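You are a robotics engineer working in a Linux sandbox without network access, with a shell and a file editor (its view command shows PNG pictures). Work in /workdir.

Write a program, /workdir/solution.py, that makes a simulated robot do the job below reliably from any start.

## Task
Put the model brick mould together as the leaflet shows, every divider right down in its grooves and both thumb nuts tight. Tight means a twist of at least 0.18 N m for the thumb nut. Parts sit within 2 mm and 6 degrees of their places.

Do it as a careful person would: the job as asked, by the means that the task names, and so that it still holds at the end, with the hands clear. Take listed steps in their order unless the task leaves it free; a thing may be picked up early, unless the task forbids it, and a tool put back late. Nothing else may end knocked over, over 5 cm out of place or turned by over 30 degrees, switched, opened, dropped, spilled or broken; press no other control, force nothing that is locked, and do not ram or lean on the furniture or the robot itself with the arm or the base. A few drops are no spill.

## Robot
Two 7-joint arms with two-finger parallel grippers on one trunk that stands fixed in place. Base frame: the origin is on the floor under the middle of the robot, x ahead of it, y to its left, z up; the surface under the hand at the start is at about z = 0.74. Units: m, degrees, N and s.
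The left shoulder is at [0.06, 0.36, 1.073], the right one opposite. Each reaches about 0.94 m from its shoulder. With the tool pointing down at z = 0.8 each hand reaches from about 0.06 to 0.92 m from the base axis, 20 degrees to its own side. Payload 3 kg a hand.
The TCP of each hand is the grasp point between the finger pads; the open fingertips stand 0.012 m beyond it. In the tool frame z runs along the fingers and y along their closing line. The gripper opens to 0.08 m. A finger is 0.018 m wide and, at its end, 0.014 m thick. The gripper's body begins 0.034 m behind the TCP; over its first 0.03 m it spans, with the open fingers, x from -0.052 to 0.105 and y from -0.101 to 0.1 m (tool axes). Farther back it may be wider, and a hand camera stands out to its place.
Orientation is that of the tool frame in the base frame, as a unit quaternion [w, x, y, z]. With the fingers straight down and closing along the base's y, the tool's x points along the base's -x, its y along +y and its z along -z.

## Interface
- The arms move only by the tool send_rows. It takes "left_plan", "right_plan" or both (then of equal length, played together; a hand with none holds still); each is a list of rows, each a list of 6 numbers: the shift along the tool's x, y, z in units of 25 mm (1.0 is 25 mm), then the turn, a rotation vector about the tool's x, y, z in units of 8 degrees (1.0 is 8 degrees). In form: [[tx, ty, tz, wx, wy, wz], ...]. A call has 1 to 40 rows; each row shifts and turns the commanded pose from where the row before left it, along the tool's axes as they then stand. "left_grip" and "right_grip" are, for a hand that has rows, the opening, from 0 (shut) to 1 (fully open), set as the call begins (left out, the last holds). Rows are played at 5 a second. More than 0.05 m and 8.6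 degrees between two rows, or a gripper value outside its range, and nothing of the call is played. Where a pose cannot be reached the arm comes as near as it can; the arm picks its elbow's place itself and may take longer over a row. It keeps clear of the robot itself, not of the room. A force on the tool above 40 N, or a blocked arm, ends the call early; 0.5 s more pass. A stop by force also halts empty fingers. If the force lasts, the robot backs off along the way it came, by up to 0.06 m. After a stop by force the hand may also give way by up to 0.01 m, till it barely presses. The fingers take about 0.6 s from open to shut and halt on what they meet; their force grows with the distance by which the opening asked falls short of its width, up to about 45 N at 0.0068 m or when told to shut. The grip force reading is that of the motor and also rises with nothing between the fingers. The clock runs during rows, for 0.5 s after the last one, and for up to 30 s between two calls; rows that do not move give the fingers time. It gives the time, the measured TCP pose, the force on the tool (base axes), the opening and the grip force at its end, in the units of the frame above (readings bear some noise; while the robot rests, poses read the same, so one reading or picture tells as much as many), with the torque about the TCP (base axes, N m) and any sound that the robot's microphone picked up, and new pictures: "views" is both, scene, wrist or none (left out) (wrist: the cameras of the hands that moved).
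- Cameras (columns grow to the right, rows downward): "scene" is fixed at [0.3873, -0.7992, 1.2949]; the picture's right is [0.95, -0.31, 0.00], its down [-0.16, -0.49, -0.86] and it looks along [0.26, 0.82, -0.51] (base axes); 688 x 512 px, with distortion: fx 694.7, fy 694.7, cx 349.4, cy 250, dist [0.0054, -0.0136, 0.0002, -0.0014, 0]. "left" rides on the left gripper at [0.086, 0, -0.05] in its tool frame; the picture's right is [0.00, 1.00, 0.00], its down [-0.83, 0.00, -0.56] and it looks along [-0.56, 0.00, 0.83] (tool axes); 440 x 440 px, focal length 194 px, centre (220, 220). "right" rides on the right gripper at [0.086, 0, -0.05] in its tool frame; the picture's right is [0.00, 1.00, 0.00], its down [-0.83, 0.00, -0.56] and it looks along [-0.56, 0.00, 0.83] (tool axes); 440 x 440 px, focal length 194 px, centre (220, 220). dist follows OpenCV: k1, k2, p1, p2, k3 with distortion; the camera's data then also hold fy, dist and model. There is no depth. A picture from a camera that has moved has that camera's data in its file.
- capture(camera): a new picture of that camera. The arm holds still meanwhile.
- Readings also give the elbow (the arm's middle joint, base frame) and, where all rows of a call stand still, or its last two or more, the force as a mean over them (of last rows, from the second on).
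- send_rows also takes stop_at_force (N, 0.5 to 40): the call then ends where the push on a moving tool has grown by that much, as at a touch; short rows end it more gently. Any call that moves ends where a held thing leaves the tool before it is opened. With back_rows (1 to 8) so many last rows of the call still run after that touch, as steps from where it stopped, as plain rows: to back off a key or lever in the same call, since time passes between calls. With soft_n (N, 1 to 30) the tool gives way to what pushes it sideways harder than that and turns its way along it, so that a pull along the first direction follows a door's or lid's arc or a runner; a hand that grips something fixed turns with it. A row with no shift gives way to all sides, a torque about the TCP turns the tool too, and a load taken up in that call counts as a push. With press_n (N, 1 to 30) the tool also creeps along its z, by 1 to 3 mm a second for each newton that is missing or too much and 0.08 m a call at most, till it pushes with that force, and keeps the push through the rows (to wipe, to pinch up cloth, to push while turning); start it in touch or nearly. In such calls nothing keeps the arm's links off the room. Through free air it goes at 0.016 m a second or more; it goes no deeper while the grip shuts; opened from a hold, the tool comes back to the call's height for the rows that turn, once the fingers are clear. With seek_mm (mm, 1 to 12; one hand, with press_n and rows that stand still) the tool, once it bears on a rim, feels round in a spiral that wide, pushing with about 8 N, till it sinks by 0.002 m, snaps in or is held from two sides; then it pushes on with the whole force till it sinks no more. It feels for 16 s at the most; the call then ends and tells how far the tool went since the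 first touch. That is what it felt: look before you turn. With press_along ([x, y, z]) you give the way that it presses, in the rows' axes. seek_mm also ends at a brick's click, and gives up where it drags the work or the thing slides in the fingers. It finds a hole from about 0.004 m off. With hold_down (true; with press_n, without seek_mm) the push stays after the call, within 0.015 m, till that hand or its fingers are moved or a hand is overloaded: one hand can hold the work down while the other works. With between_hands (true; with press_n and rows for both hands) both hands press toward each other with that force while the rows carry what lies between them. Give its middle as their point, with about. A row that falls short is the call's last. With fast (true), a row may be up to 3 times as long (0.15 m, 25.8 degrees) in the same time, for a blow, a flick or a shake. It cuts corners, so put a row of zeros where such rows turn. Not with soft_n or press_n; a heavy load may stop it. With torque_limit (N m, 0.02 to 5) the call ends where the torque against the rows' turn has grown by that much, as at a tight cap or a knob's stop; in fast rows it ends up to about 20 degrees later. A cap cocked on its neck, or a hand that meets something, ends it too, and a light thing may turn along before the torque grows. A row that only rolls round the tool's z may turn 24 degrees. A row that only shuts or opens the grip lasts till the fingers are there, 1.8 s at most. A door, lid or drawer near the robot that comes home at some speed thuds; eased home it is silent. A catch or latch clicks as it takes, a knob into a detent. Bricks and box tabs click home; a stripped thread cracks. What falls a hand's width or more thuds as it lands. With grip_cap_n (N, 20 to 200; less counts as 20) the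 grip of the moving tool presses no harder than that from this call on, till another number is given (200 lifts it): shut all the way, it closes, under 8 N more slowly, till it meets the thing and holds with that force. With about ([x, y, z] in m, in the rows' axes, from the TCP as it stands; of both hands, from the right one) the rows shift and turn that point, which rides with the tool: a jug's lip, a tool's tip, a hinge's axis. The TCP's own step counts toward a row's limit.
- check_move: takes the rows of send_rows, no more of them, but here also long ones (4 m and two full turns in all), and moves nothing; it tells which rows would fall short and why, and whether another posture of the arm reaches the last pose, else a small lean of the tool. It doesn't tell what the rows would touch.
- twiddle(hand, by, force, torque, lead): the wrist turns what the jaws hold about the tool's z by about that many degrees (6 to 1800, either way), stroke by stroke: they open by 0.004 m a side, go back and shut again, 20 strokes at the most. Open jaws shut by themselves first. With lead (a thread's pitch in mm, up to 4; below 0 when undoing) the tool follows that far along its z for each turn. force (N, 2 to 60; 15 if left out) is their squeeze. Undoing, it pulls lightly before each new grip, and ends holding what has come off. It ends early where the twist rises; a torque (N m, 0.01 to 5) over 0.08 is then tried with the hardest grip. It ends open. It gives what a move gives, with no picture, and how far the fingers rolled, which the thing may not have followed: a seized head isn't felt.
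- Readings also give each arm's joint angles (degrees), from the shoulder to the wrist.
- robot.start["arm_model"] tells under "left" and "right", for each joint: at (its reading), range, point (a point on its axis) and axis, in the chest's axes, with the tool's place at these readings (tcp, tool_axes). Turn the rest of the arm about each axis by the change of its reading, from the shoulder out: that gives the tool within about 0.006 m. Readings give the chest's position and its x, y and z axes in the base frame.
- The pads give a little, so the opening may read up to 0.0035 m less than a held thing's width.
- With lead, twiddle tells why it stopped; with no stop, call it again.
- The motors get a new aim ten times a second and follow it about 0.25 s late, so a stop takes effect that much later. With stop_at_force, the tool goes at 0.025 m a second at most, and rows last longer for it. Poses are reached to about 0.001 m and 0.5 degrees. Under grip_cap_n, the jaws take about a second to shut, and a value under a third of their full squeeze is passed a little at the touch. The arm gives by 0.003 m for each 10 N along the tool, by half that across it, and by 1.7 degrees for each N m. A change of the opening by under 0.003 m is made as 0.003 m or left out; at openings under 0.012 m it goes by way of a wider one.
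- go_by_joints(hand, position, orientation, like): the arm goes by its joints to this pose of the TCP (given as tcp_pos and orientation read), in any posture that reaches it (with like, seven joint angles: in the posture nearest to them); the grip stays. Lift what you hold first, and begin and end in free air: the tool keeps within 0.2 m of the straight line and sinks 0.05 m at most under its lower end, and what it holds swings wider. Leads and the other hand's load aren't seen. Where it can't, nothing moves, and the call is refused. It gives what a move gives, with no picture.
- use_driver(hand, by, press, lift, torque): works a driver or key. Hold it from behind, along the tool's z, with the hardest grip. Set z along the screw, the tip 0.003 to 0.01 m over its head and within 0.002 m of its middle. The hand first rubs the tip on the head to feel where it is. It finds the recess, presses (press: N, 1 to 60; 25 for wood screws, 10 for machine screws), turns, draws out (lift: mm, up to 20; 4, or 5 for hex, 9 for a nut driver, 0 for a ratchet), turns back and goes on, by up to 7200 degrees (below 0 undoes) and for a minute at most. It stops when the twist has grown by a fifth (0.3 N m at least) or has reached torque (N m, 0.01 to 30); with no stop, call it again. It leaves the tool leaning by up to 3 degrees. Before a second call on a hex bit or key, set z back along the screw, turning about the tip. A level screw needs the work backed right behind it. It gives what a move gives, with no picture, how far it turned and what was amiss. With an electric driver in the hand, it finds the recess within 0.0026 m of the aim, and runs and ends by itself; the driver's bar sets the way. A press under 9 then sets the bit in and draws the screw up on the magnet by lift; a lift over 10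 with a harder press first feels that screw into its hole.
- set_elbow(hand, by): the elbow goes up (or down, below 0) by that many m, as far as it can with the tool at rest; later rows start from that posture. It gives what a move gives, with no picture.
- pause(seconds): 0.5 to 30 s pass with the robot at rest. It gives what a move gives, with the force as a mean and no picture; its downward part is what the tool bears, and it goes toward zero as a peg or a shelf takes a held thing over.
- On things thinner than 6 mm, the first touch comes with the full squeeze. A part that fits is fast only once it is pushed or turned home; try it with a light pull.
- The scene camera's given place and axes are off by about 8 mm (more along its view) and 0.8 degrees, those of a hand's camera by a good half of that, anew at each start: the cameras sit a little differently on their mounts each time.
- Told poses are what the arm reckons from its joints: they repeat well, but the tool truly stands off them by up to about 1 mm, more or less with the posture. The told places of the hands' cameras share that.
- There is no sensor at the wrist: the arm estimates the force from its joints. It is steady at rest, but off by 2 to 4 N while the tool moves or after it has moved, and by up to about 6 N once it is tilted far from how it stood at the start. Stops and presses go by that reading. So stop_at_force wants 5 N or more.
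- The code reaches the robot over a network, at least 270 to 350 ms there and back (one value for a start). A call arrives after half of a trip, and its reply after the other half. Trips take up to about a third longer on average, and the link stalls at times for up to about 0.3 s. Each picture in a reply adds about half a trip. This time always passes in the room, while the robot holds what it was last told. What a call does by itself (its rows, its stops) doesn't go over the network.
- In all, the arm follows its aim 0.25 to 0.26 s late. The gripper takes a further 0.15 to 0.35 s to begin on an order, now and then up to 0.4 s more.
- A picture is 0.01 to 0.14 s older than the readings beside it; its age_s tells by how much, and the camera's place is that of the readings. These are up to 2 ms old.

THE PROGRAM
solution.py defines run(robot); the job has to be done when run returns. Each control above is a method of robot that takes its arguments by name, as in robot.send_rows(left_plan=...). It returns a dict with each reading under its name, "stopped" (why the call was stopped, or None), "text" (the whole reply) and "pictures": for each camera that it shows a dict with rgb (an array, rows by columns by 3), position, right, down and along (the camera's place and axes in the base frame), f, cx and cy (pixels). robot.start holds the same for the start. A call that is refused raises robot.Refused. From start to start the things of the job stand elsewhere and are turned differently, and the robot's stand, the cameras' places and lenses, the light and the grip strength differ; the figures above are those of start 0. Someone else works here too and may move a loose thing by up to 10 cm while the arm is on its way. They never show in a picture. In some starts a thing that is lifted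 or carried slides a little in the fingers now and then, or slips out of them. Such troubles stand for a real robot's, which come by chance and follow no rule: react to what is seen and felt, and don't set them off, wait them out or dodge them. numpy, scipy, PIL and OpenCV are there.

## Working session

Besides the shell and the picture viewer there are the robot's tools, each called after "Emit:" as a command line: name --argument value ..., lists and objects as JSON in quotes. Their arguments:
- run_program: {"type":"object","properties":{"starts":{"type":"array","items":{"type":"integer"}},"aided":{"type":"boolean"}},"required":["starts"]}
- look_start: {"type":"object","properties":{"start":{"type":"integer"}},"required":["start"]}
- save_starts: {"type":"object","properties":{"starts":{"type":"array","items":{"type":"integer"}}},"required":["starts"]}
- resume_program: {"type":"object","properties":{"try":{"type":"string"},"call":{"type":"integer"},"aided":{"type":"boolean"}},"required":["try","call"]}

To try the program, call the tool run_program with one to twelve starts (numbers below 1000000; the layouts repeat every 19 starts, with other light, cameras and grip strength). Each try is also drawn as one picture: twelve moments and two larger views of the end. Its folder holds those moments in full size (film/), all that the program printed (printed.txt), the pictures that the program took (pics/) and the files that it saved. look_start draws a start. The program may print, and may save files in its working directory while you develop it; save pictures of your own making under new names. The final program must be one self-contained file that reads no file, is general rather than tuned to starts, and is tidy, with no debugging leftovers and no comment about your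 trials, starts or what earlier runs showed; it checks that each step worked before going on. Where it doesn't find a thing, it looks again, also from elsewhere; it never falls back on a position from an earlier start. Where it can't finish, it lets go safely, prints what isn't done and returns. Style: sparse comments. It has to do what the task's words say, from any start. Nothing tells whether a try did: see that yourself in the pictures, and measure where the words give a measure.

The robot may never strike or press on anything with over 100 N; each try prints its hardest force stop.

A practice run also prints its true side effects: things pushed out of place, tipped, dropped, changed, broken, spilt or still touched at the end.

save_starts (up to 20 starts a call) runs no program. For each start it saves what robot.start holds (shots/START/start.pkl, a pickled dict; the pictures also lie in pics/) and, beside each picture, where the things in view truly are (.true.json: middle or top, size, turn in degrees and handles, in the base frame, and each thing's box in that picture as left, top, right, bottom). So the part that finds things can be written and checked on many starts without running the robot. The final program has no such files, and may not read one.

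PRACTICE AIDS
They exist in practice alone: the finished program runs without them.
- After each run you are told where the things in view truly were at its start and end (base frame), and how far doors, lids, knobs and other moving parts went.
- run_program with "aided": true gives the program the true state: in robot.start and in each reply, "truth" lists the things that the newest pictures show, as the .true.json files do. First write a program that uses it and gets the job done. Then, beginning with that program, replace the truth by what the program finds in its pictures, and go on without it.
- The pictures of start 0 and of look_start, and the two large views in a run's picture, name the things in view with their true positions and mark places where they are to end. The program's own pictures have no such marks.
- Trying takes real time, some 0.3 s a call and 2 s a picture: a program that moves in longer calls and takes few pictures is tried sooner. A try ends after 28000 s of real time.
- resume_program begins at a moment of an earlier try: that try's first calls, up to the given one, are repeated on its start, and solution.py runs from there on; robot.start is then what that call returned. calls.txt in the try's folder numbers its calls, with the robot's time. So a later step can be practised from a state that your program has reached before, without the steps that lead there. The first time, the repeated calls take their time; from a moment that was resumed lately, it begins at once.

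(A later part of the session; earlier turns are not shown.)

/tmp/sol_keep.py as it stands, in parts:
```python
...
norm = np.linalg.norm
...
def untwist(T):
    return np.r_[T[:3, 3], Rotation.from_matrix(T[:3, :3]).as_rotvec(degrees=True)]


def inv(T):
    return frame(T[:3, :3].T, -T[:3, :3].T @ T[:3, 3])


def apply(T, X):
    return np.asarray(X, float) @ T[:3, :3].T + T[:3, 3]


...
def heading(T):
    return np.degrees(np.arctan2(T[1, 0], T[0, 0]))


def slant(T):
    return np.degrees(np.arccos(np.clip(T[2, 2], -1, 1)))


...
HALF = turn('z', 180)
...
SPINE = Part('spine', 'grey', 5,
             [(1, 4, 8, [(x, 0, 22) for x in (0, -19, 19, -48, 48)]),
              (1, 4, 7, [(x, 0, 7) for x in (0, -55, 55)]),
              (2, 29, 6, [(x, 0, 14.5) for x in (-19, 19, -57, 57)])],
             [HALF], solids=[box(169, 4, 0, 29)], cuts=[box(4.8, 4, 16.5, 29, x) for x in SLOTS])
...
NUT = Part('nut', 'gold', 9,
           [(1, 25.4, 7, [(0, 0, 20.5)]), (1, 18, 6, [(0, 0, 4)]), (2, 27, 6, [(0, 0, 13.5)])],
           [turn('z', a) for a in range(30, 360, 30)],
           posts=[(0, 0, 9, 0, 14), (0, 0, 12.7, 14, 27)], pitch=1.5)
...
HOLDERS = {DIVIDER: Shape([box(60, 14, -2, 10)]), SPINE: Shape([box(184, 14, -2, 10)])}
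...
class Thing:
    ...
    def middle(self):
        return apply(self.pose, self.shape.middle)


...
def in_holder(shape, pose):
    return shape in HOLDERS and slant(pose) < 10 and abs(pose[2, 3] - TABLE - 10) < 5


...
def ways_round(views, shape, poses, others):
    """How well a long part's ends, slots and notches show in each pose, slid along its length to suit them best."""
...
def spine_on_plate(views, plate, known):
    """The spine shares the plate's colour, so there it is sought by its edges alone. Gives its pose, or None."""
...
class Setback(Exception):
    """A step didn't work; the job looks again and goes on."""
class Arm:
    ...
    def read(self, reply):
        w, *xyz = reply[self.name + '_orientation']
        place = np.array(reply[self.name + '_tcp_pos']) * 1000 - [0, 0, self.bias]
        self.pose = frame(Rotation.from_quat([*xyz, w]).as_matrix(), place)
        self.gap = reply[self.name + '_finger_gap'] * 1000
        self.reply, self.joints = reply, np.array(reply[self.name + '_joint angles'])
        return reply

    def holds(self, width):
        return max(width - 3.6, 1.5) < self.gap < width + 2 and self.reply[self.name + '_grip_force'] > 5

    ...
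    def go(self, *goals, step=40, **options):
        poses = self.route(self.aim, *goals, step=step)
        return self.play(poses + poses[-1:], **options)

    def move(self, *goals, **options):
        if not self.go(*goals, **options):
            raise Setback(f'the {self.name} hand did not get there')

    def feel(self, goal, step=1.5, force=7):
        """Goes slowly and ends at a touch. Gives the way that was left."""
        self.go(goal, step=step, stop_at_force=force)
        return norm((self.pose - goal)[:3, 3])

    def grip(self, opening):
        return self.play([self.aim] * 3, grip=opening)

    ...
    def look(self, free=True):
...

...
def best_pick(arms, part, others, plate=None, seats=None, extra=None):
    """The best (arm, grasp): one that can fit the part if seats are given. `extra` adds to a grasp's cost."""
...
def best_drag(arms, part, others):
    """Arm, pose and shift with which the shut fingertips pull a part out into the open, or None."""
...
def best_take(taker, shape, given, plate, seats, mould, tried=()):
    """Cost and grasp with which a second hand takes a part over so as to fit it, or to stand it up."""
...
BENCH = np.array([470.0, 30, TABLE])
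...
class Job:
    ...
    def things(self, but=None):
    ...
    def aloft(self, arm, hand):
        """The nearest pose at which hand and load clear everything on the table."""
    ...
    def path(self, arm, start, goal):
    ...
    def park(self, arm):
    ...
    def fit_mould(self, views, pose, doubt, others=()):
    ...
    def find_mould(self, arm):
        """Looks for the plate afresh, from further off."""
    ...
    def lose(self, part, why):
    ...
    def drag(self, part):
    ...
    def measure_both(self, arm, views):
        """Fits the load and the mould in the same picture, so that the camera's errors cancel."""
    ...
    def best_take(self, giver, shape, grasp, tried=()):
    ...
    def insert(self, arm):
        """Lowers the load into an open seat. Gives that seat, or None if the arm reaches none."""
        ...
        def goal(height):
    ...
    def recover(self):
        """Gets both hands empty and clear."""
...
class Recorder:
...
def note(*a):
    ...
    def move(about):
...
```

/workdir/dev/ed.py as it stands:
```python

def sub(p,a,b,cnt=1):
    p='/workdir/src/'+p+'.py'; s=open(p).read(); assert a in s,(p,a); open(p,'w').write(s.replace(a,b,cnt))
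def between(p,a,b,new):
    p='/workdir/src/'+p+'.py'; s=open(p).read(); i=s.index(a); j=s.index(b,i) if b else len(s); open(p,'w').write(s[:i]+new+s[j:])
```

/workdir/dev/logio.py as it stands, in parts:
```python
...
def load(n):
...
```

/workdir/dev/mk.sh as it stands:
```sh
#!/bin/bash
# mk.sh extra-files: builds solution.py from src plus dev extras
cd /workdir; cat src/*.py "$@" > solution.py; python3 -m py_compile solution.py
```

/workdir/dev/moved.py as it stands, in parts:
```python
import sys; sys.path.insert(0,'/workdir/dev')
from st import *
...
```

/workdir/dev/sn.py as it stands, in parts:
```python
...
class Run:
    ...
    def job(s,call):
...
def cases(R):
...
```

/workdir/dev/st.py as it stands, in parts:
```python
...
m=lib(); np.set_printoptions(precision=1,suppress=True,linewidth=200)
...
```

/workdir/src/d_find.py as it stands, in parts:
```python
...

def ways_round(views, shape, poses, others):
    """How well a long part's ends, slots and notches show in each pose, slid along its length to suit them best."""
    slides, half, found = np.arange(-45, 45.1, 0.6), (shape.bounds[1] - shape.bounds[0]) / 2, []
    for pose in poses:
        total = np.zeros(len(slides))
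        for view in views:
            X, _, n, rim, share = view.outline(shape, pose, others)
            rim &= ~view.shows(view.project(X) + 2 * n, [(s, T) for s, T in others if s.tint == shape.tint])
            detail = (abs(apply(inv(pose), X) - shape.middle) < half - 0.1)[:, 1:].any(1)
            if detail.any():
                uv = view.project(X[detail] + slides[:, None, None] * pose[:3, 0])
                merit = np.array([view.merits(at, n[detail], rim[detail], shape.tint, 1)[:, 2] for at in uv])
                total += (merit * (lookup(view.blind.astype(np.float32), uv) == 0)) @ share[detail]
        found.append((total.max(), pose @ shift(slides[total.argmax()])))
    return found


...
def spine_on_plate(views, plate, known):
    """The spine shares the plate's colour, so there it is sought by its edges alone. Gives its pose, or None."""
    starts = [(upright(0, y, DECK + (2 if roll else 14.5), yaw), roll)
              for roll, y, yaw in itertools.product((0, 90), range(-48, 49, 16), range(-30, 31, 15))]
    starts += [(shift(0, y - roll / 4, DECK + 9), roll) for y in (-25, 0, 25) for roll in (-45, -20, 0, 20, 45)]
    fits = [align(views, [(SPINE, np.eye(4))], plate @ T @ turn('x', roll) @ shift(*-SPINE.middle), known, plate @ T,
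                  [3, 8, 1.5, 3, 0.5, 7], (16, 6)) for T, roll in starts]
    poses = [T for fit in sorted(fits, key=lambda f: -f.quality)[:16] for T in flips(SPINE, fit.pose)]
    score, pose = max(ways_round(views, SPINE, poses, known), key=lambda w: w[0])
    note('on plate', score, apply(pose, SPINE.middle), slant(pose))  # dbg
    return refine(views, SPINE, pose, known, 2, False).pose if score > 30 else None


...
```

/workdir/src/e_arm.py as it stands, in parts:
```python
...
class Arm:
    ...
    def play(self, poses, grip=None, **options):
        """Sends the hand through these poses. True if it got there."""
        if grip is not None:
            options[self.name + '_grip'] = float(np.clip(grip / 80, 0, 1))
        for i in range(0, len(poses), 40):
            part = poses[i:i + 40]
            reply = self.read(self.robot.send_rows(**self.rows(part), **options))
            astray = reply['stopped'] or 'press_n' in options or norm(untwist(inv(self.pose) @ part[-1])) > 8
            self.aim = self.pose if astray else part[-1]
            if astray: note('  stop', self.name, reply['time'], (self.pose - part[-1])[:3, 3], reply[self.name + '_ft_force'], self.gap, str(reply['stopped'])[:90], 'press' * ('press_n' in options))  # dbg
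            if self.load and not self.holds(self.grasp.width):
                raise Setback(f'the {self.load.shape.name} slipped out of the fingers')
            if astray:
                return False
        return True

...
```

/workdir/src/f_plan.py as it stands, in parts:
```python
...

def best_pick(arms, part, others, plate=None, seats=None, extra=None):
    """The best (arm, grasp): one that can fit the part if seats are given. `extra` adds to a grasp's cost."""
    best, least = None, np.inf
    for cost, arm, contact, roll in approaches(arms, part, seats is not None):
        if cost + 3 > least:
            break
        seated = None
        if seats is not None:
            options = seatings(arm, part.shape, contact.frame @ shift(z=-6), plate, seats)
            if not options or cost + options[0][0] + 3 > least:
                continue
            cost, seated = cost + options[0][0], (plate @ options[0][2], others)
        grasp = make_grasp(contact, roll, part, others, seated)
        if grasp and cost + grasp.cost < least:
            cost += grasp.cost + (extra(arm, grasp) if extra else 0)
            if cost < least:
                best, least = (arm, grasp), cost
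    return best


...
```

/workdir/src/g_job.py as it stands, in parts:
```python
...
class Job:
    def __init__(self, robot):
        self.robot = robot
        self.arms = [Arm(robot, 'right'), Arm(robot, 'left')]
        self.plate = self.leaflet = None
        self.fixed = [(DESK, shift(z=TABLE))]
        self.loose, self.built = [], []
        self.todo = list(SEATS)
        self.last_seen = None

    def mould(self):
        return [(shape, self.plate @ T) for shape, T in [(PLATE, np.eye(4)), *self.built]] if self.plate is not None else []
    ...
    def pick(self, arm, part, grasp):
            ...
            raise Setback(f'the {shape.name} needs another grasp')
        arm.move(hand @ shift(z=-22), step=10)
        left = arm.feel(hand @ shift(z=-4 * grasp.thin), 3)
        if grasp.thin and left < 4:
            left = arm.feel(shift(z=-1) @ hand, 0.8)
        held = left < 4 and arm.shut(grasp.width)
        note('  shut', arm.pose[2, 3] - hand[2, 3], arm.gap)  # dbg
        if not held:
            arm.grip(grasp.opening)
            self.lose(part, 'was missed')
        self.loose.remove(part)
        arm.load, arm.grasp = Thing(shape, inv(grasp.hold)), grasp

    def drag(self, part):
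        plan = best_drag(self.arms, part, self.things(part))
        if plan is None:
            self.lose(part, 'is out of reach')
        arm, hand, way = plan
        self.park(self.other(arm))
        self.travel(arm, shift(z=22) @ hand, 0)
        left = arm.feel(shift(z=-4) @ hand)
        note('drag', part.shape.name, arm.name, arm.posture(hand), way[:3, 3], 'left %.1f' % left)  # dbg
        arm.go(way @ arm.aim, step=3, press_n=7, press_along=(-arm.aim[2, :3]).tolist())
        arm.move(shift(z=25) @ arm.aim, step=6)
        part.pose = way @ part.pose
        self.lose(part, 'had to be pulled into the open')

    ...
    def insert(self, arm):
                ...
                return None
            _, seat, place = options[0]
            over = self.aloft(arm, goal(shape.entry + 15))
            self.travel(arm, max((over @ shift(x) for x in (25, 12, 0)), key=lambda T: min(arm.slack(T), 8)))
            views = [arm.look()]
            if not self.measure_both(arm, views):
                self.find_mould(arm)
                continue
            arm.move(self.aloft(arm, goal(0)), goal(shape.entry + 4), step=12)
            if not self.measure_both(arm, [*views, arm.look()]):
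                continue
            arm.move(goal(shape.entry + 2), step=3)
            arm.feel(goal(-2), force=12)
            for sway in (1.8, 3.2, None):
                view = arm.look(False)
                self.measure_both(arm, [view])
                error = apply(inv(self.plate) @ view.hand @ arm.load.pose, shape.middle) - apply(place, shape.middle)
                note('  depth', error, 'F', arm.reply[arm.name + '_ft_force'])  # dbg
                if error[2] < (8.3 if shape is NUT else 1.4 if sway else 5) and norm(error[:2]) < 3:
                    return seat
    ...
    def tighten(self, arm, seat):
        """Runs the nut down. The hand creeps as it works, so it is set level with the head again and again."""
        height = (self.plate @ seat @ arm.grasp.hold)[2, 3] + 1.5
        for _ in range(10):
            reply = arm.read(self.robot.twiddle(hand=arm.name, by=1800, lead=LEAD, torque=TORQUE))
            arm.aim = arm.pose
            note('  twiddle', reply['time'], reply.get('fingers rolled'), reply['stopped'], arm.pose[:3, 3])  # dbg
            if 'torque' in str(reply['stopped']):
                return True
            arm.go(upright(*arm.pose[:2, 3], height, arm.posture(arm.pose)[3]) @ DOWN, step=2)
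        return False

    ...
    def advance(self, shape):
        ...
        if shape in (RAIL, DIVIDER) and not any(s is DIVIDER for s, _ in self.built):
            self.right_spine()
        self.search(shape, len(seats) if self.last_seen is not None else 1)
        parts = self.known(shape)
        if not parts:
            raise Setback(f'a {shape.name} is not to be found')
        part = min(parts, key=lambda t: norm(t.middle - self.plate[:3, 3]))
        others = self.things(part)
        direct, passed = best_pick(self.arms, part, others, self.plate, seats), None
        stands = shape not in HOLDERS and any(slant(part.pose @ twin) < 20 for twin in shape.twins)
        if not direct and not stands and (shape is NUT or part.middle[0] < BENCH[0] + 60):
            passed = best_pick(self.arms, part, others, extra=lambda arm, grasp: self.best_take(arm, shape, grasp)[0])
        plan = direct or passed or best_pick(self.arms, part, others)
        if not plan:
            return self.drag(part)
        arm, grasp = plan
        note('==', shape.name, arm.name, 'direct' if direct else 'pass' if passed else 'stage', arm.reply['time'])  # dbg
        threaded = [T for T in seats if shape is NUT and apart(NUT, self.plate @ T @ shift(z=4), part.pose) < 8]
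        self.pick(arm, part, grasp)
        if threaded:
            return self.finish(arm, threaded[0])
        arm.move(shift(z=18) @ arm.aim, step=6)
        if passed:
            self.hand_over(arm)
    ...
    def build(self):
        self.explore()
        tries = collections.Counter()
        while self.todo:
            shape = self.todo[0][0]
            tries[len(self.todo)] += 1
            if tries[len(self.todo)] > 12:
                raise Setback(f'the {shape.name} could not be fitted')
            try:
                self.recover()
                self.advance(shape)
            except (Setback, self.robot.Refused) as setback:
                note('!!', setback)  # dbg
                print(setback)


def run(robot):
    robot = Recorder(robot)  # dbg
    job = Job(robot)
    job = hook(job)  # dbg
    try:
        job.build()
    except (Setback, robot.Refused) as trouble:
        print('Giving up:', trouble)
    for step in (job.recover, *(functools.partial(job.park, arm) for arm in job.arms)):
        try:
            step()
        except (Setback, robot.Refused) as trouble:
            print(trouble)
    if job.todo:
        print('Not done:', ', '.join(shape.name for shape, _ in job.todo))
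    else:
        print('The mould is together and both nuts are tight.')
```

```bash
cd /workdir; cp -r src src_v4; cat > /tmp/e1.py <<'EOF'
import sys; sys.path.insert(0,'/workdir/dev')
from ed import *
between('e_arm',"            astray = reply['stopped']","        return True\n\n    def go(",'''            cut_short = reply['stopped'] or 'press_n' in options or any('out of reach' in key for key in reply)
            self.aim = self.pose if cut_short else part[-1]
            astray = reply['stopped'] or norm(untwist(inv(self.pose) @ part[-1])) > 8
            if astray or cut_short: note('  stop', self.name, reply['time'], (self.pose - part[-1])[:3, 3], reply[self.name + '_ft_force'], self.gap, str(reply['stopped'])[:90], 'press' * ('press_n' in options))  # dbg
            if self.load and not self.holds(self.grasp.width):
                raise Setback(f'the {self.load.shape.name} slipped out of the fingers')
            if astray:
                return False
''')
sub('g_job','''            arm.move(self.aloft(arm, goal(0)), goal(shape.entry + 4), step=12)
            if not self.measure_both(arm, [*views, arm.look()]):
                continue
''','''            arm.move(self.aloft(arm, goal(0)), step=12)
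            if arm.feel(goal(shape.entry + 4), 5, 9) > 3 or not self.measure_both(arm, [*views, arm.look()]):
                self.find_mould(arm)
                continue
''')
sub('g_job','''        self.last_seen = None

    def mould''','''        self.last_seen, self.missed = None, []

    def mould''')
sub('g_job','''            arm.grip(grasp.opening)
            self.lose(part, 'was missed')
        self.loose.remove(part)
''','''            arm.grip(grasp.opening)
            self.missed += [hand]
            self.lose(part, 'was missed')
        self.loose.remove(part)
        self.missed = []
''')
sub('g_job','''        plan = best_drag(self.arms, part, self.things(part))
''','''        plan, self.missed = best_drag(self.arms, part, self.things(part)), []
''')
between('g_job',"        direct, passed = best_pick(self.arms, part, others, self.plate, seats), None","        arm, grasp = plan",'''
        def doubt(arm, grasp):
            hands = [part.pose @ grasp.reach @ T for T in (np.eye(4), HALF)]
            return sum(60 for T in self.missed for hand in hands if norm(untwist(inv(T) @ hand)) < 14)

        direct, passed = best_pick(self.arms, part, others, doubt, self.plate, seats), None
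        stands = shape not in HOLDERS and any(slant(part.pose @ twin) < 20 for twin in shape.twins)
        if not direct and not stands and (shape is NUT or part.middle[0] < BENCH[0] + 60):
            passed = best_pick(self.arms, part, others, lambda arm, grasp: doubt(arm, grasp) + self.best_take(arm, shape, grasp)[0])
        plan = direct or passed or best_pick(self.arms, part, others, doubt)
        if not plan or (len(self.missed) > 2 and not in_holder(*part)):
            return self.drag(part)
''')
sub('f_plan','def best_pick(arms, part, others, plate=None, seats=None, extra=None):','def best_pick(arms, part, others, extra, plate=None, seats=None):')
sub('f_plan','cost += grasp.cost + (extra(arm, grasp) if extra else 0)','cost += grasp.cost + extra(arm, grasp)')
EOF
python3 /tmp/e1.py; grep -n "best_pick" src/*.py dev/*.py | cut -c1-170; tail -25 runs/015_start53/dbg.txt | cut -c1-200; cat runs/015_start53/printed.txt | tail
```

```text
src/f_plan.py:88:def best_pick(arms, part, others, extra, plate=None, seats=None):
src/g_job.py:522:        direct, passed = best_pick(self.arms, part, others, doubt, self.plate, seats), None
src/g_job.py:525:            passed = best_pick(self.arms, part, others, lambda arm, grasp: doubt(arm, grasp) + self.best_take(arm, shape, grasp)[0])
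src/g_job.py:526:        plan = direct or passed or best_pick(self.arms, part, others, doubt)
dev/t8.py:20:            plan=best_pick(A,part,others,P,seats); seat=seats[0]
dev/t8.py:22:            p=plan or best_pick(A,part,others)
down spine [470.  30. 740.] 0.00 [469.9  30.3 768.   90.1   0.    2.8] left 7.1
== spine right direct 316.50
pick spine right 125 True q 0.94 [-2.1  0.1  0.4 -0.  -0.   0.4] hand [470.  30. 766.  90.   0.   0.] open 20 [ 0.  0. 26.]
  near q 0.93 0.95 [ 1.6 -0.1 -0.5 -0.  -0.   0. ] [ 1.5 -0.   0.1 -0.   0.   0. ]
  ways 61 1 [4]
  shut -0.14 3.60
  load 133 [-0.1  0.   0.7 -0.  -0.1 -0.1] q 0.48
  plate [ 0.9 -0.  -0.   0.   0.   0. ] q 0.50 | plate err [-20.5   0.1  -0.5] rel err [21.1 -0.2 -0.3] true [ 3.1  0.4 84. ]
  stop right 337.10 [ 3.1  0.4 15.5] [-3.9, -6.0, 23.9] 3.60 None 
!! the right hand did not get there
  stop right 339.00 [ -2.6   0.4 -15.7] [-0.9, 0.9, -3.5] 3.60 None 
!! the right hand did not get there
  load 137 [-0.  -0.1  2.1 -0.1 -3.4  0.1] q 0.37
  stop right 348.80 [ 0.3 -0.2  4.3] [-0.6, -0.4, -3.6] 3.60 stopped in row 15 (right hand): the force on the tool changed by as much as was asked; the 
down spine [470.  30. 740.] 0.00 [469.9  30.4 768.1  90.1  -0.1   3.4] left 4.3
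== spine right direct 352.40
pick spine right 143 True q 0.93 [ 0.3  0.2 -0.1  0.  -0.   0.2] hand [470.  30. 766.  90.   0.   0.] open 20 [ 0.  0. 26.]
  near q 0.95 0.95 [ 0.1  0.1  0.2 -0.   0.   0. ] [ 0.   0.1  0.3 -0.   0.   0. ]
  ways 68 0 [6]
  shut 0.12 3.60
  load 151 [-0.3  0.1 -0.1  0.1  0.1 -0.1] q 0.48
  plate [-0.2 -0.1  0.1 -0.   0.  -0. ] q 0.50 | plate err [-20.7  -0.   -0.4] rel err [21.2  0.1  0.5] true [ 4.1  0.1 85. ]
  stop right 373.70 [ 1.5  0.3 13.2] [-3.5, -7.9, 21.8] 3.60 None 
!! the right hand did not get there
  stop right 375.60 [ -1.8   0.4 -13.3] [1.4, 0.0, -2.8] 3.60 None 
the right hand did not get there
the right hand did not get there
the right hand did not get there
the right hand did not get there
the right hand did not get there
the right hand did not get there
the right hand did not get there
Giving up: the spine could not be fitted
the right hand did not get there
Not done: spine, rail, rail, divider, divider, divider, divider, divider, bar, bar, nut, nut
```

```bash
cd /workdir; grep -n "missed" -B7 runs/015_start57/dbg.txt | cut -c1-220 | sed -n 1,40p; cat dev/dbg.py | head -70
```

```text
209-search bar [651.2 -66.4 825.7]
210-found bar [639.3 -91.6 763.5] 93 top 603 q 0.55
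211-== bar left stage 708.80
212-pick bar left 308 False q 0.39 [-0.5 -0.7  0.5 -5.   0.2  1.1] hand [638.8 -94.1 768.9 -95.3   3.4  25.3] open 25 [-0.   6.   4.5]
213-  near q 0.39 0.38 [ 1.  -0.5 -0.3  2.6  0.6  3. ] [ 0.2 -0.6 -0.3  2.5  0.4  1.8]
214-  stop left 759.10 [-0.9 -4.1  6.9] [-0.7, -1.9, -2.8] 25.10 stopped in row 8 (left hand): the force on the tool changed by as much as was asked; the c 
215-  shut 6.93 25.10
216:!! the bar was missed
217-search bar [639.2 -90.7 762.4]
218-found bar [639.6 -91.2 763.7] 93 top 713 q 0.48
219-== bar left stage 765.50
220-pick bar left 323 False q 0.44 [-0.1  0.1  0.4 -5.4  0.5  1. ] hand [639.  -93.7 769.1 -95.7   3.   25.2] open 25 [-0.   6.   4.5]
221-  near q 0.43 0.44 [ 0.7 -0.9 -0.1  2.8  0.4  2.1] [ 0.1 -0.2 -0.2  2.2  0.5  1.5]
222-  stop left 799.00 [-0.8 -4.4  7.8] [-3.1, -2.6, -2.5] 24.90 stopped in row 8 (left hand): the force on the tool changed by as much as was asked; the c 
223-  shut 7.79 24.90
224:!! the bar was missed
225-search bar [639.4 -91.1 763.6]
226-found bar [639.5 -91.4 763.9] 87 top 673 q 0.49
227-== bar left stage 805.20
228-pick bar left 338 False q 0.44 [-0.1 -2.3 -0.5  4.2  0.5 -1.7] hand [638.9 -93.9 769.3 -95.8   3.3  25.1] open 25 [-0.   6.   4.5]
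229-  near q 0.35 0.44 [-1.6 -0.1  0.2 -2.1  0.3 -2.3] [-0.2 -0.7  0.  -0.9  0.  -0.8]
230-  stop left 837.90 [-1.2 -4.5  7.8] [-1.2, -2.6, -1.9] 24.90 stopped in row 8 (left hand): the force on the tool changed by as much as was asked; the c 
231-  shut 7.78 24.90
232:!! the bar was missed
233-search bar [639.2 -90.4 761. ]
234-found bar [639.8 -91.2 763.4] 93 top 691 q 0.50
235-== bar left stage 844.10
236-pick bar left 353 False q 0.40 [-0.7 -0.1 -0.1 -3.2  0.2  0.8] hand [639.2 -93.7 768.8 -95.8   3.2  25.4] open 25 [-0.   6.   4.5]
237-  near q 0.46 0.41 [ 1.3 -0.6  0.5 -1.3  0.2  2.8] [ 0.1  0.1  0.2 -1.1  0.5  2.5]
238-  stop left 877.60 [-1.4 -4.6  8. ] [-1.6, -2.6, -1.5] 25.10 stopped in row 8 (left hand): the force on the tool changed by as much as was asked; the c 
239-  shut 8.03 25.10
240:!! the bar was missed
241-search bar [639.7 -90.7 763.7]
242-found bar [639.6 -91.4 763.5] 93 top 712 q 0.49
243-== bar left stage 883.90
244-pick bar left 368 False q 0.24 [-0.1 -0.9  0.1 -2.3  0.8  1.7] hand [639.  -93.9 768.9 -95.9   3.3  25.1] open 25 [-0.   6.   4.5]
245-  near q 0.34 0.38 [ 0.6  0.   0.1 -1.8 -0.   1.3] [ 0.   0.1  0.1 -0.9  0.2  1.7]
246-  stop left 918.00 [-0.9 -4.2  5.3] [-1.1, -1.5, -2.2] 24.90 stopped in row 9 (left hand): the force on the tool changed by as much as was asked; the c 
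247-  shut 5.28 24.90
248:!! the bar was missed

np.set_printoptions(precision=1, suppress=True, linewidth=250)
def note(*a):
    with open('dbg.txt','a') as f: print(*['%.2f'%x if isinstance(x,float) else x for x in a],file=f)
def offset(shape,A,B): return np.r_[apply(inv(A)@B,shape.middle)-shape.middle,untwist(inv(A)@B)[3:]]
def hook(job):
    advance = job.advance
    job.advance = lambda shape: (snapshot(job), advance(shape))
    return job

def dump(job, kind, arm, views, shape=None, seat=None):
    import pickle
    d = dict(kind=kind, arm=arm.name, mount=arm.mount, bias=arm.bias, skew=arm.skew, colour=arm.table_colour, plate=job.plate,
             views=[(v.tag, v.gap, [(s.name, T) for s, T in v.load]) for v in views], built=[(s.name, T) for s, T in job.built],
             loose=[(t.shape.name, t.pose) for t in job.loose], shape=(shape or arm.load.shape).name, seat=seat,
             load=arm.load and arm.load.pose, grasp=arm.grasp and tuple(arm.grasp))
    with open('state.pkl', 'ab') as f: pickle.dump(d, f)
def true_place(view, name, near):
    c = [np.array(t['centre']) * 1000 for t in view.truth or [] if t['name'].endswith(name) or name == 'plate' and t['name'] == 'mould plate']
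    return min(c, key=lambda p: norm(p - near)) if c else None
def versus(view, plate, shape, pose):
    p, mid = true_place(view, 'plate', 0), apply(pose, shape.middle)
    q = true_place(view, shape.name, mid)
    if p is None or q is None: return []
    p[2] = 742
    return ['| plate err', (plate[:3, 3] - p) @ plate[:3, :3], 'rel err', ((mid - plate[:3, 3]) - (q - p)) @ plate[:3, :3], 'true', (q - p) @ plate[:3, :3]]
def names():
    return {**{s.name: s for s in PARTS}, 'plate': PLATE, 'board': BOARD, 'desk': DESK, 'leaflet': LEAFLET, 'hd': HOLDERS[DIVIDER], 'hs': HOLDERS[SPINE]}
def snapshot(job):
    import pickle
    n = {id(s): k for k, s in names().items()}; pack = lambda L: [(n[id(s)], T) for s, T in L]
    d = dict(call=job.robot.count, plate=job.plate, leaflet=job.leaflet, fixed=pack(job.fixed), loose=pack(job.loose), built=pack(job.built), todo=pack(job.todo), last_seen=job.last_seen,
             arms=[dict(mount=a.mount, skew=a.skew, bias=a.bias, table_colour=a.table_colour, aim=a.aim) for a in job.arms])
    with open('snap.pkl', 'ab') as f: pickle.dump(d, f)
def restore(job, d):
    n = names(); un = lambda L: [(n[s], T) for s, T in L]
    job.plate, job.leaflet, job.last_seen = d['plate'], d['leaflet'], d['last_seen']
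    job.fixed, job.built, job.todo, job.loose = un(d['fixed']), un(d['built']), un(d['todo']), [Thing(*x) for x in un(d['loose'])]
    for a, s in zip(job.arms, d['arms']): a.__dict__.update(s); a.read(a.reply)
```

```bash
cd /workdir; export OMP_NUM_THREADS=1 OPENBLAS_NUM_THREADS=1; grep -n "on plate" -B2 runs/015_start55/dbg.txt | cut -c1-200 | head -20; cat > dev/t10.py <<'EOF'
from sn import *
m.note=lambda *a: print('   ',*a)
for name,tag in (('015_start55',None),('013_start45',47),('013_start43',176)):
    R=Run(name); n=0
    for C in cases(R):
        if C.tags[0]==tag or tag is None and not C.first and np.linalg.norm((C.c-C.job.plate[:3,3])[:2])<70 and n<3:
            n+=1
            t=time.time(); job=C.job; job.plate=job.fit_mould(C.V,job.plate,4).pose
            p=m.spine_on_plate(C.V,job.plate,job.things()); print(name,C.tags,[w[1:] for w in C.true if w[0] is m.SPINE],time.time()-t)
            if p is not None: print(m.apply(p,m.SPINE.middle),m.heading(p),m.slant(p))
EOF
cd dev; python3 t10.py
```

```text
27-!! the spine slipped out of the fingers
28-search spine [707.   -7.7 837.1]
29:on plate 11.32 [699.4  -7.7 772.5] 0.07
--
48-found spine [ 938.8 -356.   841.2] 40 top 1653 q -0.46
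49-search spine [691.8 -29.5 742.2]
50:on plate 14.95 [699.7  -7.2 772.2] 0.38
--
107-found spine [ 904.6 -426.8  822.8] 15 top 1476 q -0.40
108-search spine [689.9 -29.2 741.8]
109:on plate 13.69 [699.6  -8.1 772.3] 0.21
--
170-found spine [ 979.3 -363.4  824.2] 151 top 1234 q -0.43
171-search spine [690.  -29.7 742. ]
172:on plate 19.63 [699.9  -7.6 772.5] 0.14
--
227-  confirm bar [ 638.6 -291.5  752. ] 0.86
228-search spine [690.1 -29.8 742. ]
229:on plate 14.69 [700.   -8.2 772.3] 0.14
--
    on plate 11.315941650246291 [699.4  -7.7 772.5] 0.0736413955738465
015_start55 [47, 49, 51] [(array([717.,  27., 772.]), -117.0, 0)] 46.63625121116638
    on plate 16.474414513820935 [699.6  -7.5 772.2] 0.37436015648418464
015_start55 [67, 69, 71] [(array([717.,  27., 772.]), -117.0, 0)] 47.52128005027771
    on plate 13.69160273142641 [699.6  -8.1 772.3] 0.2054311069761195
015_start55 [119, 121, 123] [(array([717.,  27., 772.]), -117.0, 0)] 47.96411848068237
    on plate 56.17877283807168 [665.5   1.2 772. ] 0.6218226686362286
013_start45 [47, 49, 51] [(array([665.,   1., 772.]), -79.0, 0)] 45.552847385406494
[665.5   1.1 772.1] -78.9473211965325 0.5652819135298426
    on plate 88.82286724849153 [654.4 -47.8 772.6] 0.12065993053587212
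013_start43 [176, 178, 180] [(array([654., -47., 772.]), -99.0, 0)] 38.112088680267334
[654.4 -48.1 772.5] -98.94162325264753 0.07840108250025582
```

```bash
cd /workdir; export OMP_NUM_THREADS=1 OPENBLAS_NUM_THREADS=1; cat > /tmp/e2.py <<'EOF'
import sys; sys.path.insert(0,'/workdir/dev')
from ed import *
sub('d_find','def ways_round(views, shape, poses, others):','def ways_round(views, shape, poses, others, span=45):')
sub('d_find','np.arange(-45, 45.1, 0.6)','np.arange(-span, span + 0.1, 0.6)')
sub('d_find','max(ways_round(views, SPINE, poses, known), key','max(ways_round(views, SPINE, poses, known, 108), key')
EOF
python3 /tmp/e2.py; dev/mk.sh dev/rec.py dev/dbg.py; cd dev; cat st.py | head -20; python3 t10.py
```

```text
import sys; sys.path.insert(0,'/workdir/dev')
from viz import *
m=lib(); np.set_printoptions(precision=1,suppress=True,linewidth=200)
SH={s.name:s for s in m.PARTS}
def rawlog(d):
    out=[]
    with open(d+'/log.pkl','rb') as f:
        while True:
            try: out.append(pickle.load(f))
            except EOFError: return out
def view_at(L,tag,arm,gap=None):
    r=L[tag][2]; (h,p),=r['pictures'].items()
    if gap is None: gap=next(L[i][2][h+'_finger_gap'] for i in range(tag,-1,-1) if h+'_finger_gap' in L[i][2])*1000
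    q=next(L[i][2] for i in range(tag,-1,-1) if h+'_tcp_pos' in L[i][2]); w,*xyz=q[h+'_orientation']
    arm.pose=m.frame(m.Rotation.from_quat([*xyz,w]).as_matrix(),np.array(q[h+'_tcp_pos'])*1000-[0,0,arm.bias]); arm.gap=gap
    if not hasattr(arm,'skew'): arm.skew=np.zeros(6)
    v=m.View(arm,{**p,'rgb':cv2.imdecode(p['rgb'],1)}); v.tag=tag; v.truth=r.get('truth'); return v
def states(d,L=None):
    L=L or rawlog(d); out=[]
    with open(d+'/state.pkl','rb') as f:
    on plate 48.49567204843536 [716.6  26.6 772.5] 0.0736413955738465
015_start55 [47, 49, 51] [(array([717.,  27., 772.]), -117.0, 0)] 57.49984884262085
[716.6  26.5 772.5] -116.63955976692922 0.2370039789502504
    on plate 50.6909569103728 [716.3  26.4 772. ] 0.37436015648418464
015_start55 [67, 69, 71] [(array([717.,  27., 772.]), -117.0, 0)] 60.142563581466675
[716.7  26.6 772.4] -116.70988276777452 0.3331069460592032
    on plate 50.376396799436975 [716.6  26.3 772.3] 0.2054311069761195
015_start55 [119, 121, 123] [(array([717.,  27., 772.]), -117.0, 0)] 63.79502749443054
[716.6  26.1 772.2] -116.68160717196635 0.12313791603082266
    on plate 56.17877283807168 [665.5   1.2 772. ] 0.6218226686362286
013_start45 [47, 49, 51] [(array([665.,   1., 772.]), -79.0, 0)] 59.245312213897705
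[665.5   1.1 772.1] -78.9473211965325 0.5652819135298426
    on plate 88.82286724849153 [654.4 -47.8 772.6] 0.12065993053587212
013_start43 [176, 178, 180] [(array([654., -47., 772.]), -99.0, 0)] 56.28559708595276
[654.4 -48.1 772.5] -98.94162325264752 0.07840108250025582
```

```bash
cd /workdir; cat > /tmp/e3.py <<'EOF'
import sys; sys.path.insert(0,'/workdir/dev')
from ed import *
between('g_job',"    for step in (job.recover","    if job.todo:","    job.leave()\n")
sub('g_job','''                print(setback)


def run''','''                print(setback)

    def leave(self):
        """Puts down what is held and takes both hands away."""
        for _ in range(4):
            try:
                self.recover()
                for arm in self.arms:
                    self.park(arm)
                return
            except (Setback, self.robot.Refused) as setback:
                print(setback)


def run''')
EOF
python3 /tmp/e3.py; for d in runs/014_* runs/015_*; do grep -n -B5 -A2 "  stop.*\(above\|overload\|40\b.*N\|limit\)" $d/dbg.txt | cut -c1-230 | sed "s|^|${d#runs/} |" ; done | head -80; cat dev/drop.py dev/mover.py
```

```text
014_start48 204-  stop left 730.80 [ 0.5 -0.4 18. ] [-1.9, 0.2, -1.5] 73.20 stopped in row 8 (left hand): the force on the tool changed by as much as was asked; the c 
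014_start48 205-  load 349 [-0.1 -0.   1.7 -0.2  1.1  0.3] q 0.25
014_start48 206-  load 349 [-0.4 -0.2  1.8 -0.2  1.1  0.5] q 0.26
014_start48 207-  plate [-0.1 -0.1  0.4  0.   0.1 -0. ] q 0.47 | plate err [-0.4  0.2  0.8] rel err [ 1.6 -0.2 -1.2] true [-99.2   1.   57.8]
014_start48 208-  depth [ 0.5  0.7 15.9] F [-1.9, 0.2, -1.5]
014_start48 209:  stop left 740.50 [ -0.6  -0.  -16.7] [-0.9, -3.6, 9.9] 73.20 None press
014_start48 210-  load 351 [-0.1 -0.   1.5 -0.2  0.9  0.4] q 0.32
014_start48 211-  load 351 [-0.4 -0.2  1.7 -0.3  1.   0.4] q 0.32
014_start49 185-  plate [-0.7 -0.2  0.3  0.  -0.  -0.1] q 0.48 | plate err [ 0.  -0.1  1. ] rel err [-0.2  0.2  0.3] true [-74.9  -0.2  63.1]
014_start49 186-  load 314 [-0.  -0.1  0.3  0.2  0.3  0.1] q 0.13
014_start49 187-  load 314 [ 0.2 -0.1  0.5  0.2 20.3 -0.1] q 0.22
014_start49 188-  plate [ 0.5  0.1  0.3 -0.2  0.1 -0. ] q 0.25 | plate err [ 0.5 -0.   1.3] rel err [-5.   0.6  1.4] true [-76.   -0.5  36. ]
014_start49 189-  depth [-5.   0.1  2. ] F [-2.9, 1.1, 5.0]
014_start49 190:  stop left 751.40 [ 0.6 -1.   2.6] [-0.3, -1.1, 7.2] 19.30 None press
014_start49 191-  load 316 [ 0.   0.   0.3 -0.   0.4 -0. ] q -0.01
014_start49 192-  load 316 [ 0.3  0.1  1.4 -0.2 16.8 -0.4] q 0.11
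014_start49 --
014_start49 306-  stop left 1030.50 [1.2 0.4 3.7] [-3.4, 4.1, 8.6] 19.30 None press
014_start49 307-  load 431 [-0.1  0.  -1.7  0.  -1.5 -0.1] q 0.21
014_start49 308-  load 431 [ 0.   0.1 -1.7 -0.1 -1.7 -0.4] q 0.20
014_start49 309-  plate [ 0.  -0.2  0.1 -0.1 -0.   0.1] q 0.31 | plate err [ 0.2 -0.4  1.1] rel err [2.4 0.7 1. ] true [-38.9  -1.3  36. ]
014_start49 310-  depth [ 1.5 -0.6  1.5] F [-3.4, 4.1, 8.6]
014_start49 311:  stop left 1040.10 [ 0.1 -0.   0. ] [-5.5, 2.5, 8.6] 19.30 None press
014_start49 312-  load 433 [-0.1 -0.  -1.7  0.  -1.5 -0.1] q 0.18
014_start49 313-  load 433 [ 0.   0.  -1.7 -0.1 -1.7 -0.3] q 0.17
014_start49 --
014_start49 419-  stop left 1496.50 [ 1.7 -0.1  9.1] [-1.1, 2.0, -1.4] 38.20 stopped in row 11 (left hand): the force on the tool changed by as much as was asked; the  
014_start49 420-down divider [450.5  30.  742. ] 90.00 [469.9  33.1 753.3 -89.9  -0.1 -15.2] left 9.3
014_start49 421-== divider right pass 1393.80
014_start49 422-pick divider right 634 True q 0.87 [ 1.3 -0.5  0.6  0.  -0.8  0. ] hand [459.5  30.  752.7   0.    0.    0. ] open 61 [  0.  -10.7   9. ]
014_start49 423-  near q 0.85 0.88 [-0.1 -0.1 -0.2  0.   0.3 -0. ] [-0.1 -0.  -0.1  0.   0.2  0. ]
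014_start49 424:  stop right 1526.20 [0.8 0.6 1.9] [0.1, -2.2, 1.1] 44.10 stopped in row 1 (right hand): the force on the tool passed its limit at 40 N (the reading 
014_start49 425-  shut 0.94 44.10
014_start49 426-  load 644 [ 0.1 -0.   1.2  0.1  0.   0. ] q 0.73
014_start50 43-  load 69 [-0.4 -0.  -0.   0.   0.9  0.1] q 0.62
014_start50 44-  plate [ 0.7  0.1  0.4 -0.1 -0.1 -0.1] q 0.40 | plate err [0.6 0.1 0.3] rel err [-0.3  0.1 -0.8] true [ -1.1 -25.2  33.9]
014_start50 45-  load 72 [-0.4  0.1 -1.4  0.2  0.5 -0. ] q 0.59
014_start50 46-  plate [ 0.   0.8 -0.7  0.2  0.   0. ] q 0.27 | plate err [ 0.7  0.9 -0.4] rel err [-0.8 -0.6  1.4] true [  0.8 -25.   26. ]
014_start50 47-  depth [ 0.  -0.6  1.7] F [0.4, 2.8, 1.0]
014_start50 48:  stop right 176.40 [-0.2  0.6  0.8] [-1.3, 2.3, 7.5] 11.90 None press
014_start50 49-  load 74 [-0.3  0.1 -1.   0.   1.4 -0. ] q 0.57
014_start50 50-  plate [-0.3 -0.1  0.1 -0.  -0.  -0. ] q 0.30 | plate err [ 0.4  0.7 -0.3] rel err [-0.2 -0.6  1.7] true [ -0.2 -25.   25. ]
014_start50 --
014_start50 181-  plate [ 0.1  0.1  0.2  0.  -0.  -0. ] q 0.57 | plate err [-0.1 -0.4  0.4] rel err [ 0.3 -0.2  0.9] true [-0.   1.1 63. ]
014_start50 182-  load 313 [-0.   0.  -2.3  0.   0.6 -0. ] q 0.03
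014_start50 183-  load 313 [-0.  -0.  -2.   0.1  3.6 -0. ] q 0.05
014_start50 184-  plate [ 0.1  0.1  0.2 -0.   0.   0.1] q 0.43 | plate err [-0.1 -0.3  0.6] rel err [-0.3  0.2  3. ] true [ 0.  0. 35.]
014_start50 185-  depth [-0.3  0.2  2.5] F [-1.7, 2.5, 6.1]
014_start50 186:  stop right 717.60 [0.6 0.3 1.9] [0.6, 2.1, 6.5] 19.40 None press
014_start50 187-  load 315 [ 0.  -0.  -2.2  0.   1.7 -0. ] q 0.06
014_start50 188-  load 315 [ 0.  -0.4 -2.   0.9  4.2  0.8] q 0.13
014_start50 189-  plate [ 0.3  0.4  0.3  0.  -0.   0.1] q 0.44 | plate err [0.2 0.1 0.9] rel err [0.4 0.5 2.4] true [-1. -0. 35.]
014_start50 190-  depth [-0.6  0.5  1.9] F [0.6, 2.1, 6.5]
014_start50 191:  stop right 727.30 [ 0.2  0.2 -0.1] [-0.5, -0.2, 10.4] 19.40 None press
014_start50 192-  load 317 [ 0.1 -0.  -0.1 -0.   1.   0. ] q 0.12
014_start50 193-  load 317 [-0.  -0.  -1.9 -0.1  4.9  0.1] q 0.13
014_start50 --
014_start50 224-  stop left 853.00 [ 0.3 -0.4  7.2] [1.1, 1.3, -1.3] 38.10 stopped in row 13 (left hand): the force on the tool changed by as much as was asked; the  
014_start50 225-down divider [489.5  30.  742. ] 90.00 [470.1  30.3 753.7 -90.2  -0.2  -0.1] left 7.2
014_start50 226-== divider right pass 742.80
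014_start50 227-pick divider right 379 True q 0.90 [-0.8 -0.5 -0.8  0.   0.2 -0. ] hand [480.5  30.  752.7 180.    0.    0. ] open 61 [  0.  -10.7   9. ]
014_start50 228-  near q 0.65 0.81 [ 0.1  0.1  0.3  0.  -0.1 -0. ] [ 0.  -0.   0.1  0.  -0.1 -0. ]
014_start50 229:  stop right 877.10 [-0.1  0.   2.2] [0.4, 1.3, -2.4] 60.90 stopped in row 9 (right hand): the force on the tool passed its limit at 40 N (the reading 
014_start50 230-  shut 1.17 44.20
014_start50 231-  load 388 [-0.6  0.   1.4  0.1 -0.2  0.1] q 0.68
014_start50 --
014_start50 279-  plate [ 0.1 -0.   0.2 -0.   0.   0. ] q 0.50 | plate err [-0.7  0.1  0.5] rel err [ 1.  -0.2 -0.5] true [-99.1   0.6  63. ]
014_start50 280-  load 472 [-0.1  0.1  1.8  0.1  1.2 -0.4] q 0.06
014_start50 281-  load 472 [-0.2  0.2  1.6  0.4  4.4 -0. ] q 0.08
014_start50 282-  plate [-0.1  0.5  0.2  0.   0.   0.1] q 0.36 | plate err [-0.7  0.6  0.7] rel err [ 1.1 -0.4 -1.5] true [-98.1   0.8  44.9]
014_start50 283-  depth [1.  0.4 2.7] F [-0.7, 2.4, 6.9]
014_start50 284:  stop left 1067.90 [ 0.3 -1.5  0.6] [-1.2, 3.4, 9.9] 73.40 None press
014_start50 285-  load 474 [-0.   0.1  1.7 -0.   0.1 -0.1] q 0.04
014_start50 286-  load 474 [-0.2  0.   1.9  0.1  0.1 -0. ] q 0.06
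014_start51 215-  stop left 806.90 [0.5 0.9 4. ] [-1.5, 1.9, 0.5] 19.40 stopped in row 20 (left hand): the force on the tool changed by as much as was asked; the  
014_start51 216-  load 368 [ 0.  -0.  -0.3 -0.  -0.2  0.1] q 0.15
014_start51 217-  load 368 [ 0.2  0.  -0.4 -0.2 -0.3  0.2] q 0.16
014_start51 218-  plate [0.4 0.4 0.3 0.  0.1 0.1] q 0.41 | plate err [-1.1  0.1  0.3] rel err [-2.4 -0.5  1.3] true [-75.2   0.9  35.9]
014_start51 219-  depth [-1.5  0.4  1.7] F [-1.5, 1.9, 0.5]
014_start51 220:  stop left 816.40 [ 0.5  0.4 -0.2] [-4.6, 2.6, 10.4] 19.40 None press

DROP_P = dict(spine=0.8, rail=0.35, divider=0.15, bar=0.25, nut=0.4)
def hook(job):
    """dev only: lets go of parts on the way, to practise the recovery"""
    rng = np.random.default_rng(int(sum(job.robot.start['left_joint angles']) * 10 + job.robot.start['right_tcp_pos'][0] * 1e4))
    st = dict(armed=False, done=set(), n=collections.Counter())
    insert, advance = job.insert, job.advance
    def my_insert(arm):
        key = len(job.todo)
        st['armed'] = key not in st['done'] and rng.random() < DROP_P[arm.load.shape.name]
        st['done'].add(key)
        job.park(job.other(arm))
        return insert(arm)
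    def my_advance(shape):
        st['n'][len(job.todo)] += 1
        snapshot(job)
        if st['n'][len(job.todo)] > 7:
            note('#### END', shape.name)
            job.todo.clear()
            return
        return advance(shape)
    job.insert, job.advance = my_insert, my_advance
    for arm in job.arms:
        def my_play(poses, grip=None, arm=arm, play=arm.play, **o):
            if st['armed'] and arm.load and len(poses) > 4:
                st['armed'] = False
                k = int(rng.integers(1, max(2, len(poses) * (0.45 if rng.random() < 0.5 else 0.95))))
                play(poses[:k])
                note('#### DROP', arm.load.shape.name, k, len(poses), arm.pose[:3, 3], job.robot.count)
                play(poses[k:k + 3], grip=min(80, arm.grasp.width + 14))
            return play(poses, grip, **o)
        arm.play = my_play
    return job

_drop_hook = hook
def hook(job):
    """dev only: spoils what is believed, as if things had been moved"""
    job = _drop_hook(job)
    rng = np.random.default_rng(int(sum(job.robot.start['right_joint angles']) * 10 + job.robot.start['left_tcp_pos'][0] * 1e4))
    done, advance, insert, st = set(), job.advance, job.insert, dict(plate=False)
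    def move(about):
        a, r = rng.uniform(0, 6.28), rng.uniform(15, 100)
        return shift(r * np.cos(a), r * np.sin(a)) @ shift(*about) @ turn('z', rng.uniform(-10, 10) * (rng.random() < 0.5)) @ shift(*-about)
    def my_advance(shape):
        if len(job.todo) not in done:
            done.add(len(job.todo)); u = rng.random()
            if u < 0.25 and job.known(shape):
                part = min(job.known(shape), key=lambda t: norm(t.middle - job.plate[:3, 3]))
                for _ in range(50):
                    T = move(part.middle)
                    if clearance([(shape, shift(z=13) @ T @ part.pose)], job.things(part)) > 2 and abs(apply(T, part.middle)[1]) < 500:
                        part.pose = T @ part.pose; note('#### MOVED', shape.name, apply(T, part.middle) - part.middle); break
            elif u < 0.45:
                st['plate'] = True
        return advance(shape)
    def my_insert(arm):
        if st['plate']:
            st['plate'] = False; old = job.plate
            job.plate = (move(old[:3, 3]) @ old) if rng.random() < 0.6 else old @ shift(rng.uniform(-60, 60))
            note('#### PLATE', untwist(inv(old) @ job.plate))
        return insert(arm)
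    job.advance, job.insert = my_advance, my_insert
    return job
```

```bash
cd /workdir; for d in runs/01[1245]_*; do grep -n -B1 "passed its limit" $d/dbg.txt | cut -c1-130 | sed "s|^|${d#runs/} |" ; done | head -40; python3 - <<'EOF'
import pickle,glob,re
for d in sorted(glob.glob('/workdir/runs/01[1245]_*')):
    t=open(d+'/calls.txt').read() if glob.glob(d+'/calls.txt') else ''
    try:
        f=open(d+'/log.pkl','rb')
    except: continue
    i=0
    while True:
        try: n,k,r=pickle.load(f)
        except EOFError: break
        if r.get('stopped') and 'passed its limit' in r['stopped']: print(d[-11:],i,r['stopped'][:260])
        i+=1
EOF
```

```text
012_start24 109-  near q 0.56 0.56 [ 0.1 -0.3  0.2 -0.1  0.   0.1] [ 0.   0.1  0.5 -0.1  0.  -0. ]
012_start24 110:  stop left 424.20 [-1.3  0.3 -0.5] [0.7, 1.1, -0.6] 19.20 stopped in row 1 (left hand): the force on the tool passed its limi
012_start31 95-  near q 0.41 0.44 [ 0.2  0.3  0.2  0.2 -0.   0.5] [ 0.1 -0.   0.6  0.3 -0.   0.5]
012_start31 96:  stop left 336.30 [ 1.8 -0.4 -0. ] [0.1, 1.6, 0.0] 19.60 stopped in row 1 (left hand): the force on the tool passed its limit 
014_start49 423-  near q 0.85 0.88 [-0.1 -0.1 -0.2  0.   0.3 -0. ] [-0.1 -0.  -0.1  0.   0.2  0. ]
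014_start49 424:  stop right 1526.20 [0.8 0.6 1.9] [0.1, -2.2, 1.1] 44.10 stopped in row 1 (right hand): the force on the tool passed its limi
014_start50 228-  near q 0.65 0.81 [ 0.1  0.1  0.3  0.  -0.1 -0. ] [ 0.  -0.   0.1  0.  -0.1 -0. ]
014_start50 229:  stop right 877.10 [-0.1  0.   2.2] [0.4, 1.3, -2.4] 60.90 stopped in row 9 (right hand): the force on the tool passed its li
015_start54 169-  near q 0.92 0.87 [-0.2 -0.   0.2 -0.   0.   0. ] [-0.1  0.   0.3 -0.   0.   0.1]
015_start54 170:  stop left 597.10 [ 0.1  0.1 -0.1] [0.2, 0.1, 1.7] 19.20 stopped in row 1 (left hand): the force on the tool passed its limit
015_start56 72-  ways 131 0 [-31]
015_start56 73:  stop right 314.50 [ 0.  -1.1  1.4] [-1.3, 0.0, 0.0] 41.10 stopped in row 1 (right hand): the force on the tool passed its lim
012_start24 183 stopped in row 1 (left hand): the force on the tool passed its limit at 40 N (the readings are from after the stop); the commanded pose is now the measured one
012_start31 133 stopped in row 1 (left hand): the force on the tool passed its limit at 40 N (the readings are from after the stop); the commanded pose is now the measured one
014_start49 640 stopped in row 1 (right hand): the force on the tool passed its limit at 40 N (the readings are from after the stop); the commanded pose is now the measured one
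014_start50 383 stopped in row 9 (right hand): the force on the tool passed its limit at 40 N (the readings are from after the stop); the commanded pose is now the measured one
015_start54 265 stopped in row 1 (left hand): the force on the tool passed its limit at 40 N (the readings are from after the stop); the commanded pose is now the measured one
015_start56 119 stopped in row 1 (right hand): the force on the tool passed its limit at 40 N (the readings are from after the stop); the commanded pose is now the measured one
```

```bash
cd /workdir; dev/mk.sh dev/rec.py dev/dbg.py dev/drop.py dev/mover.py
```

```text
(no output)
```

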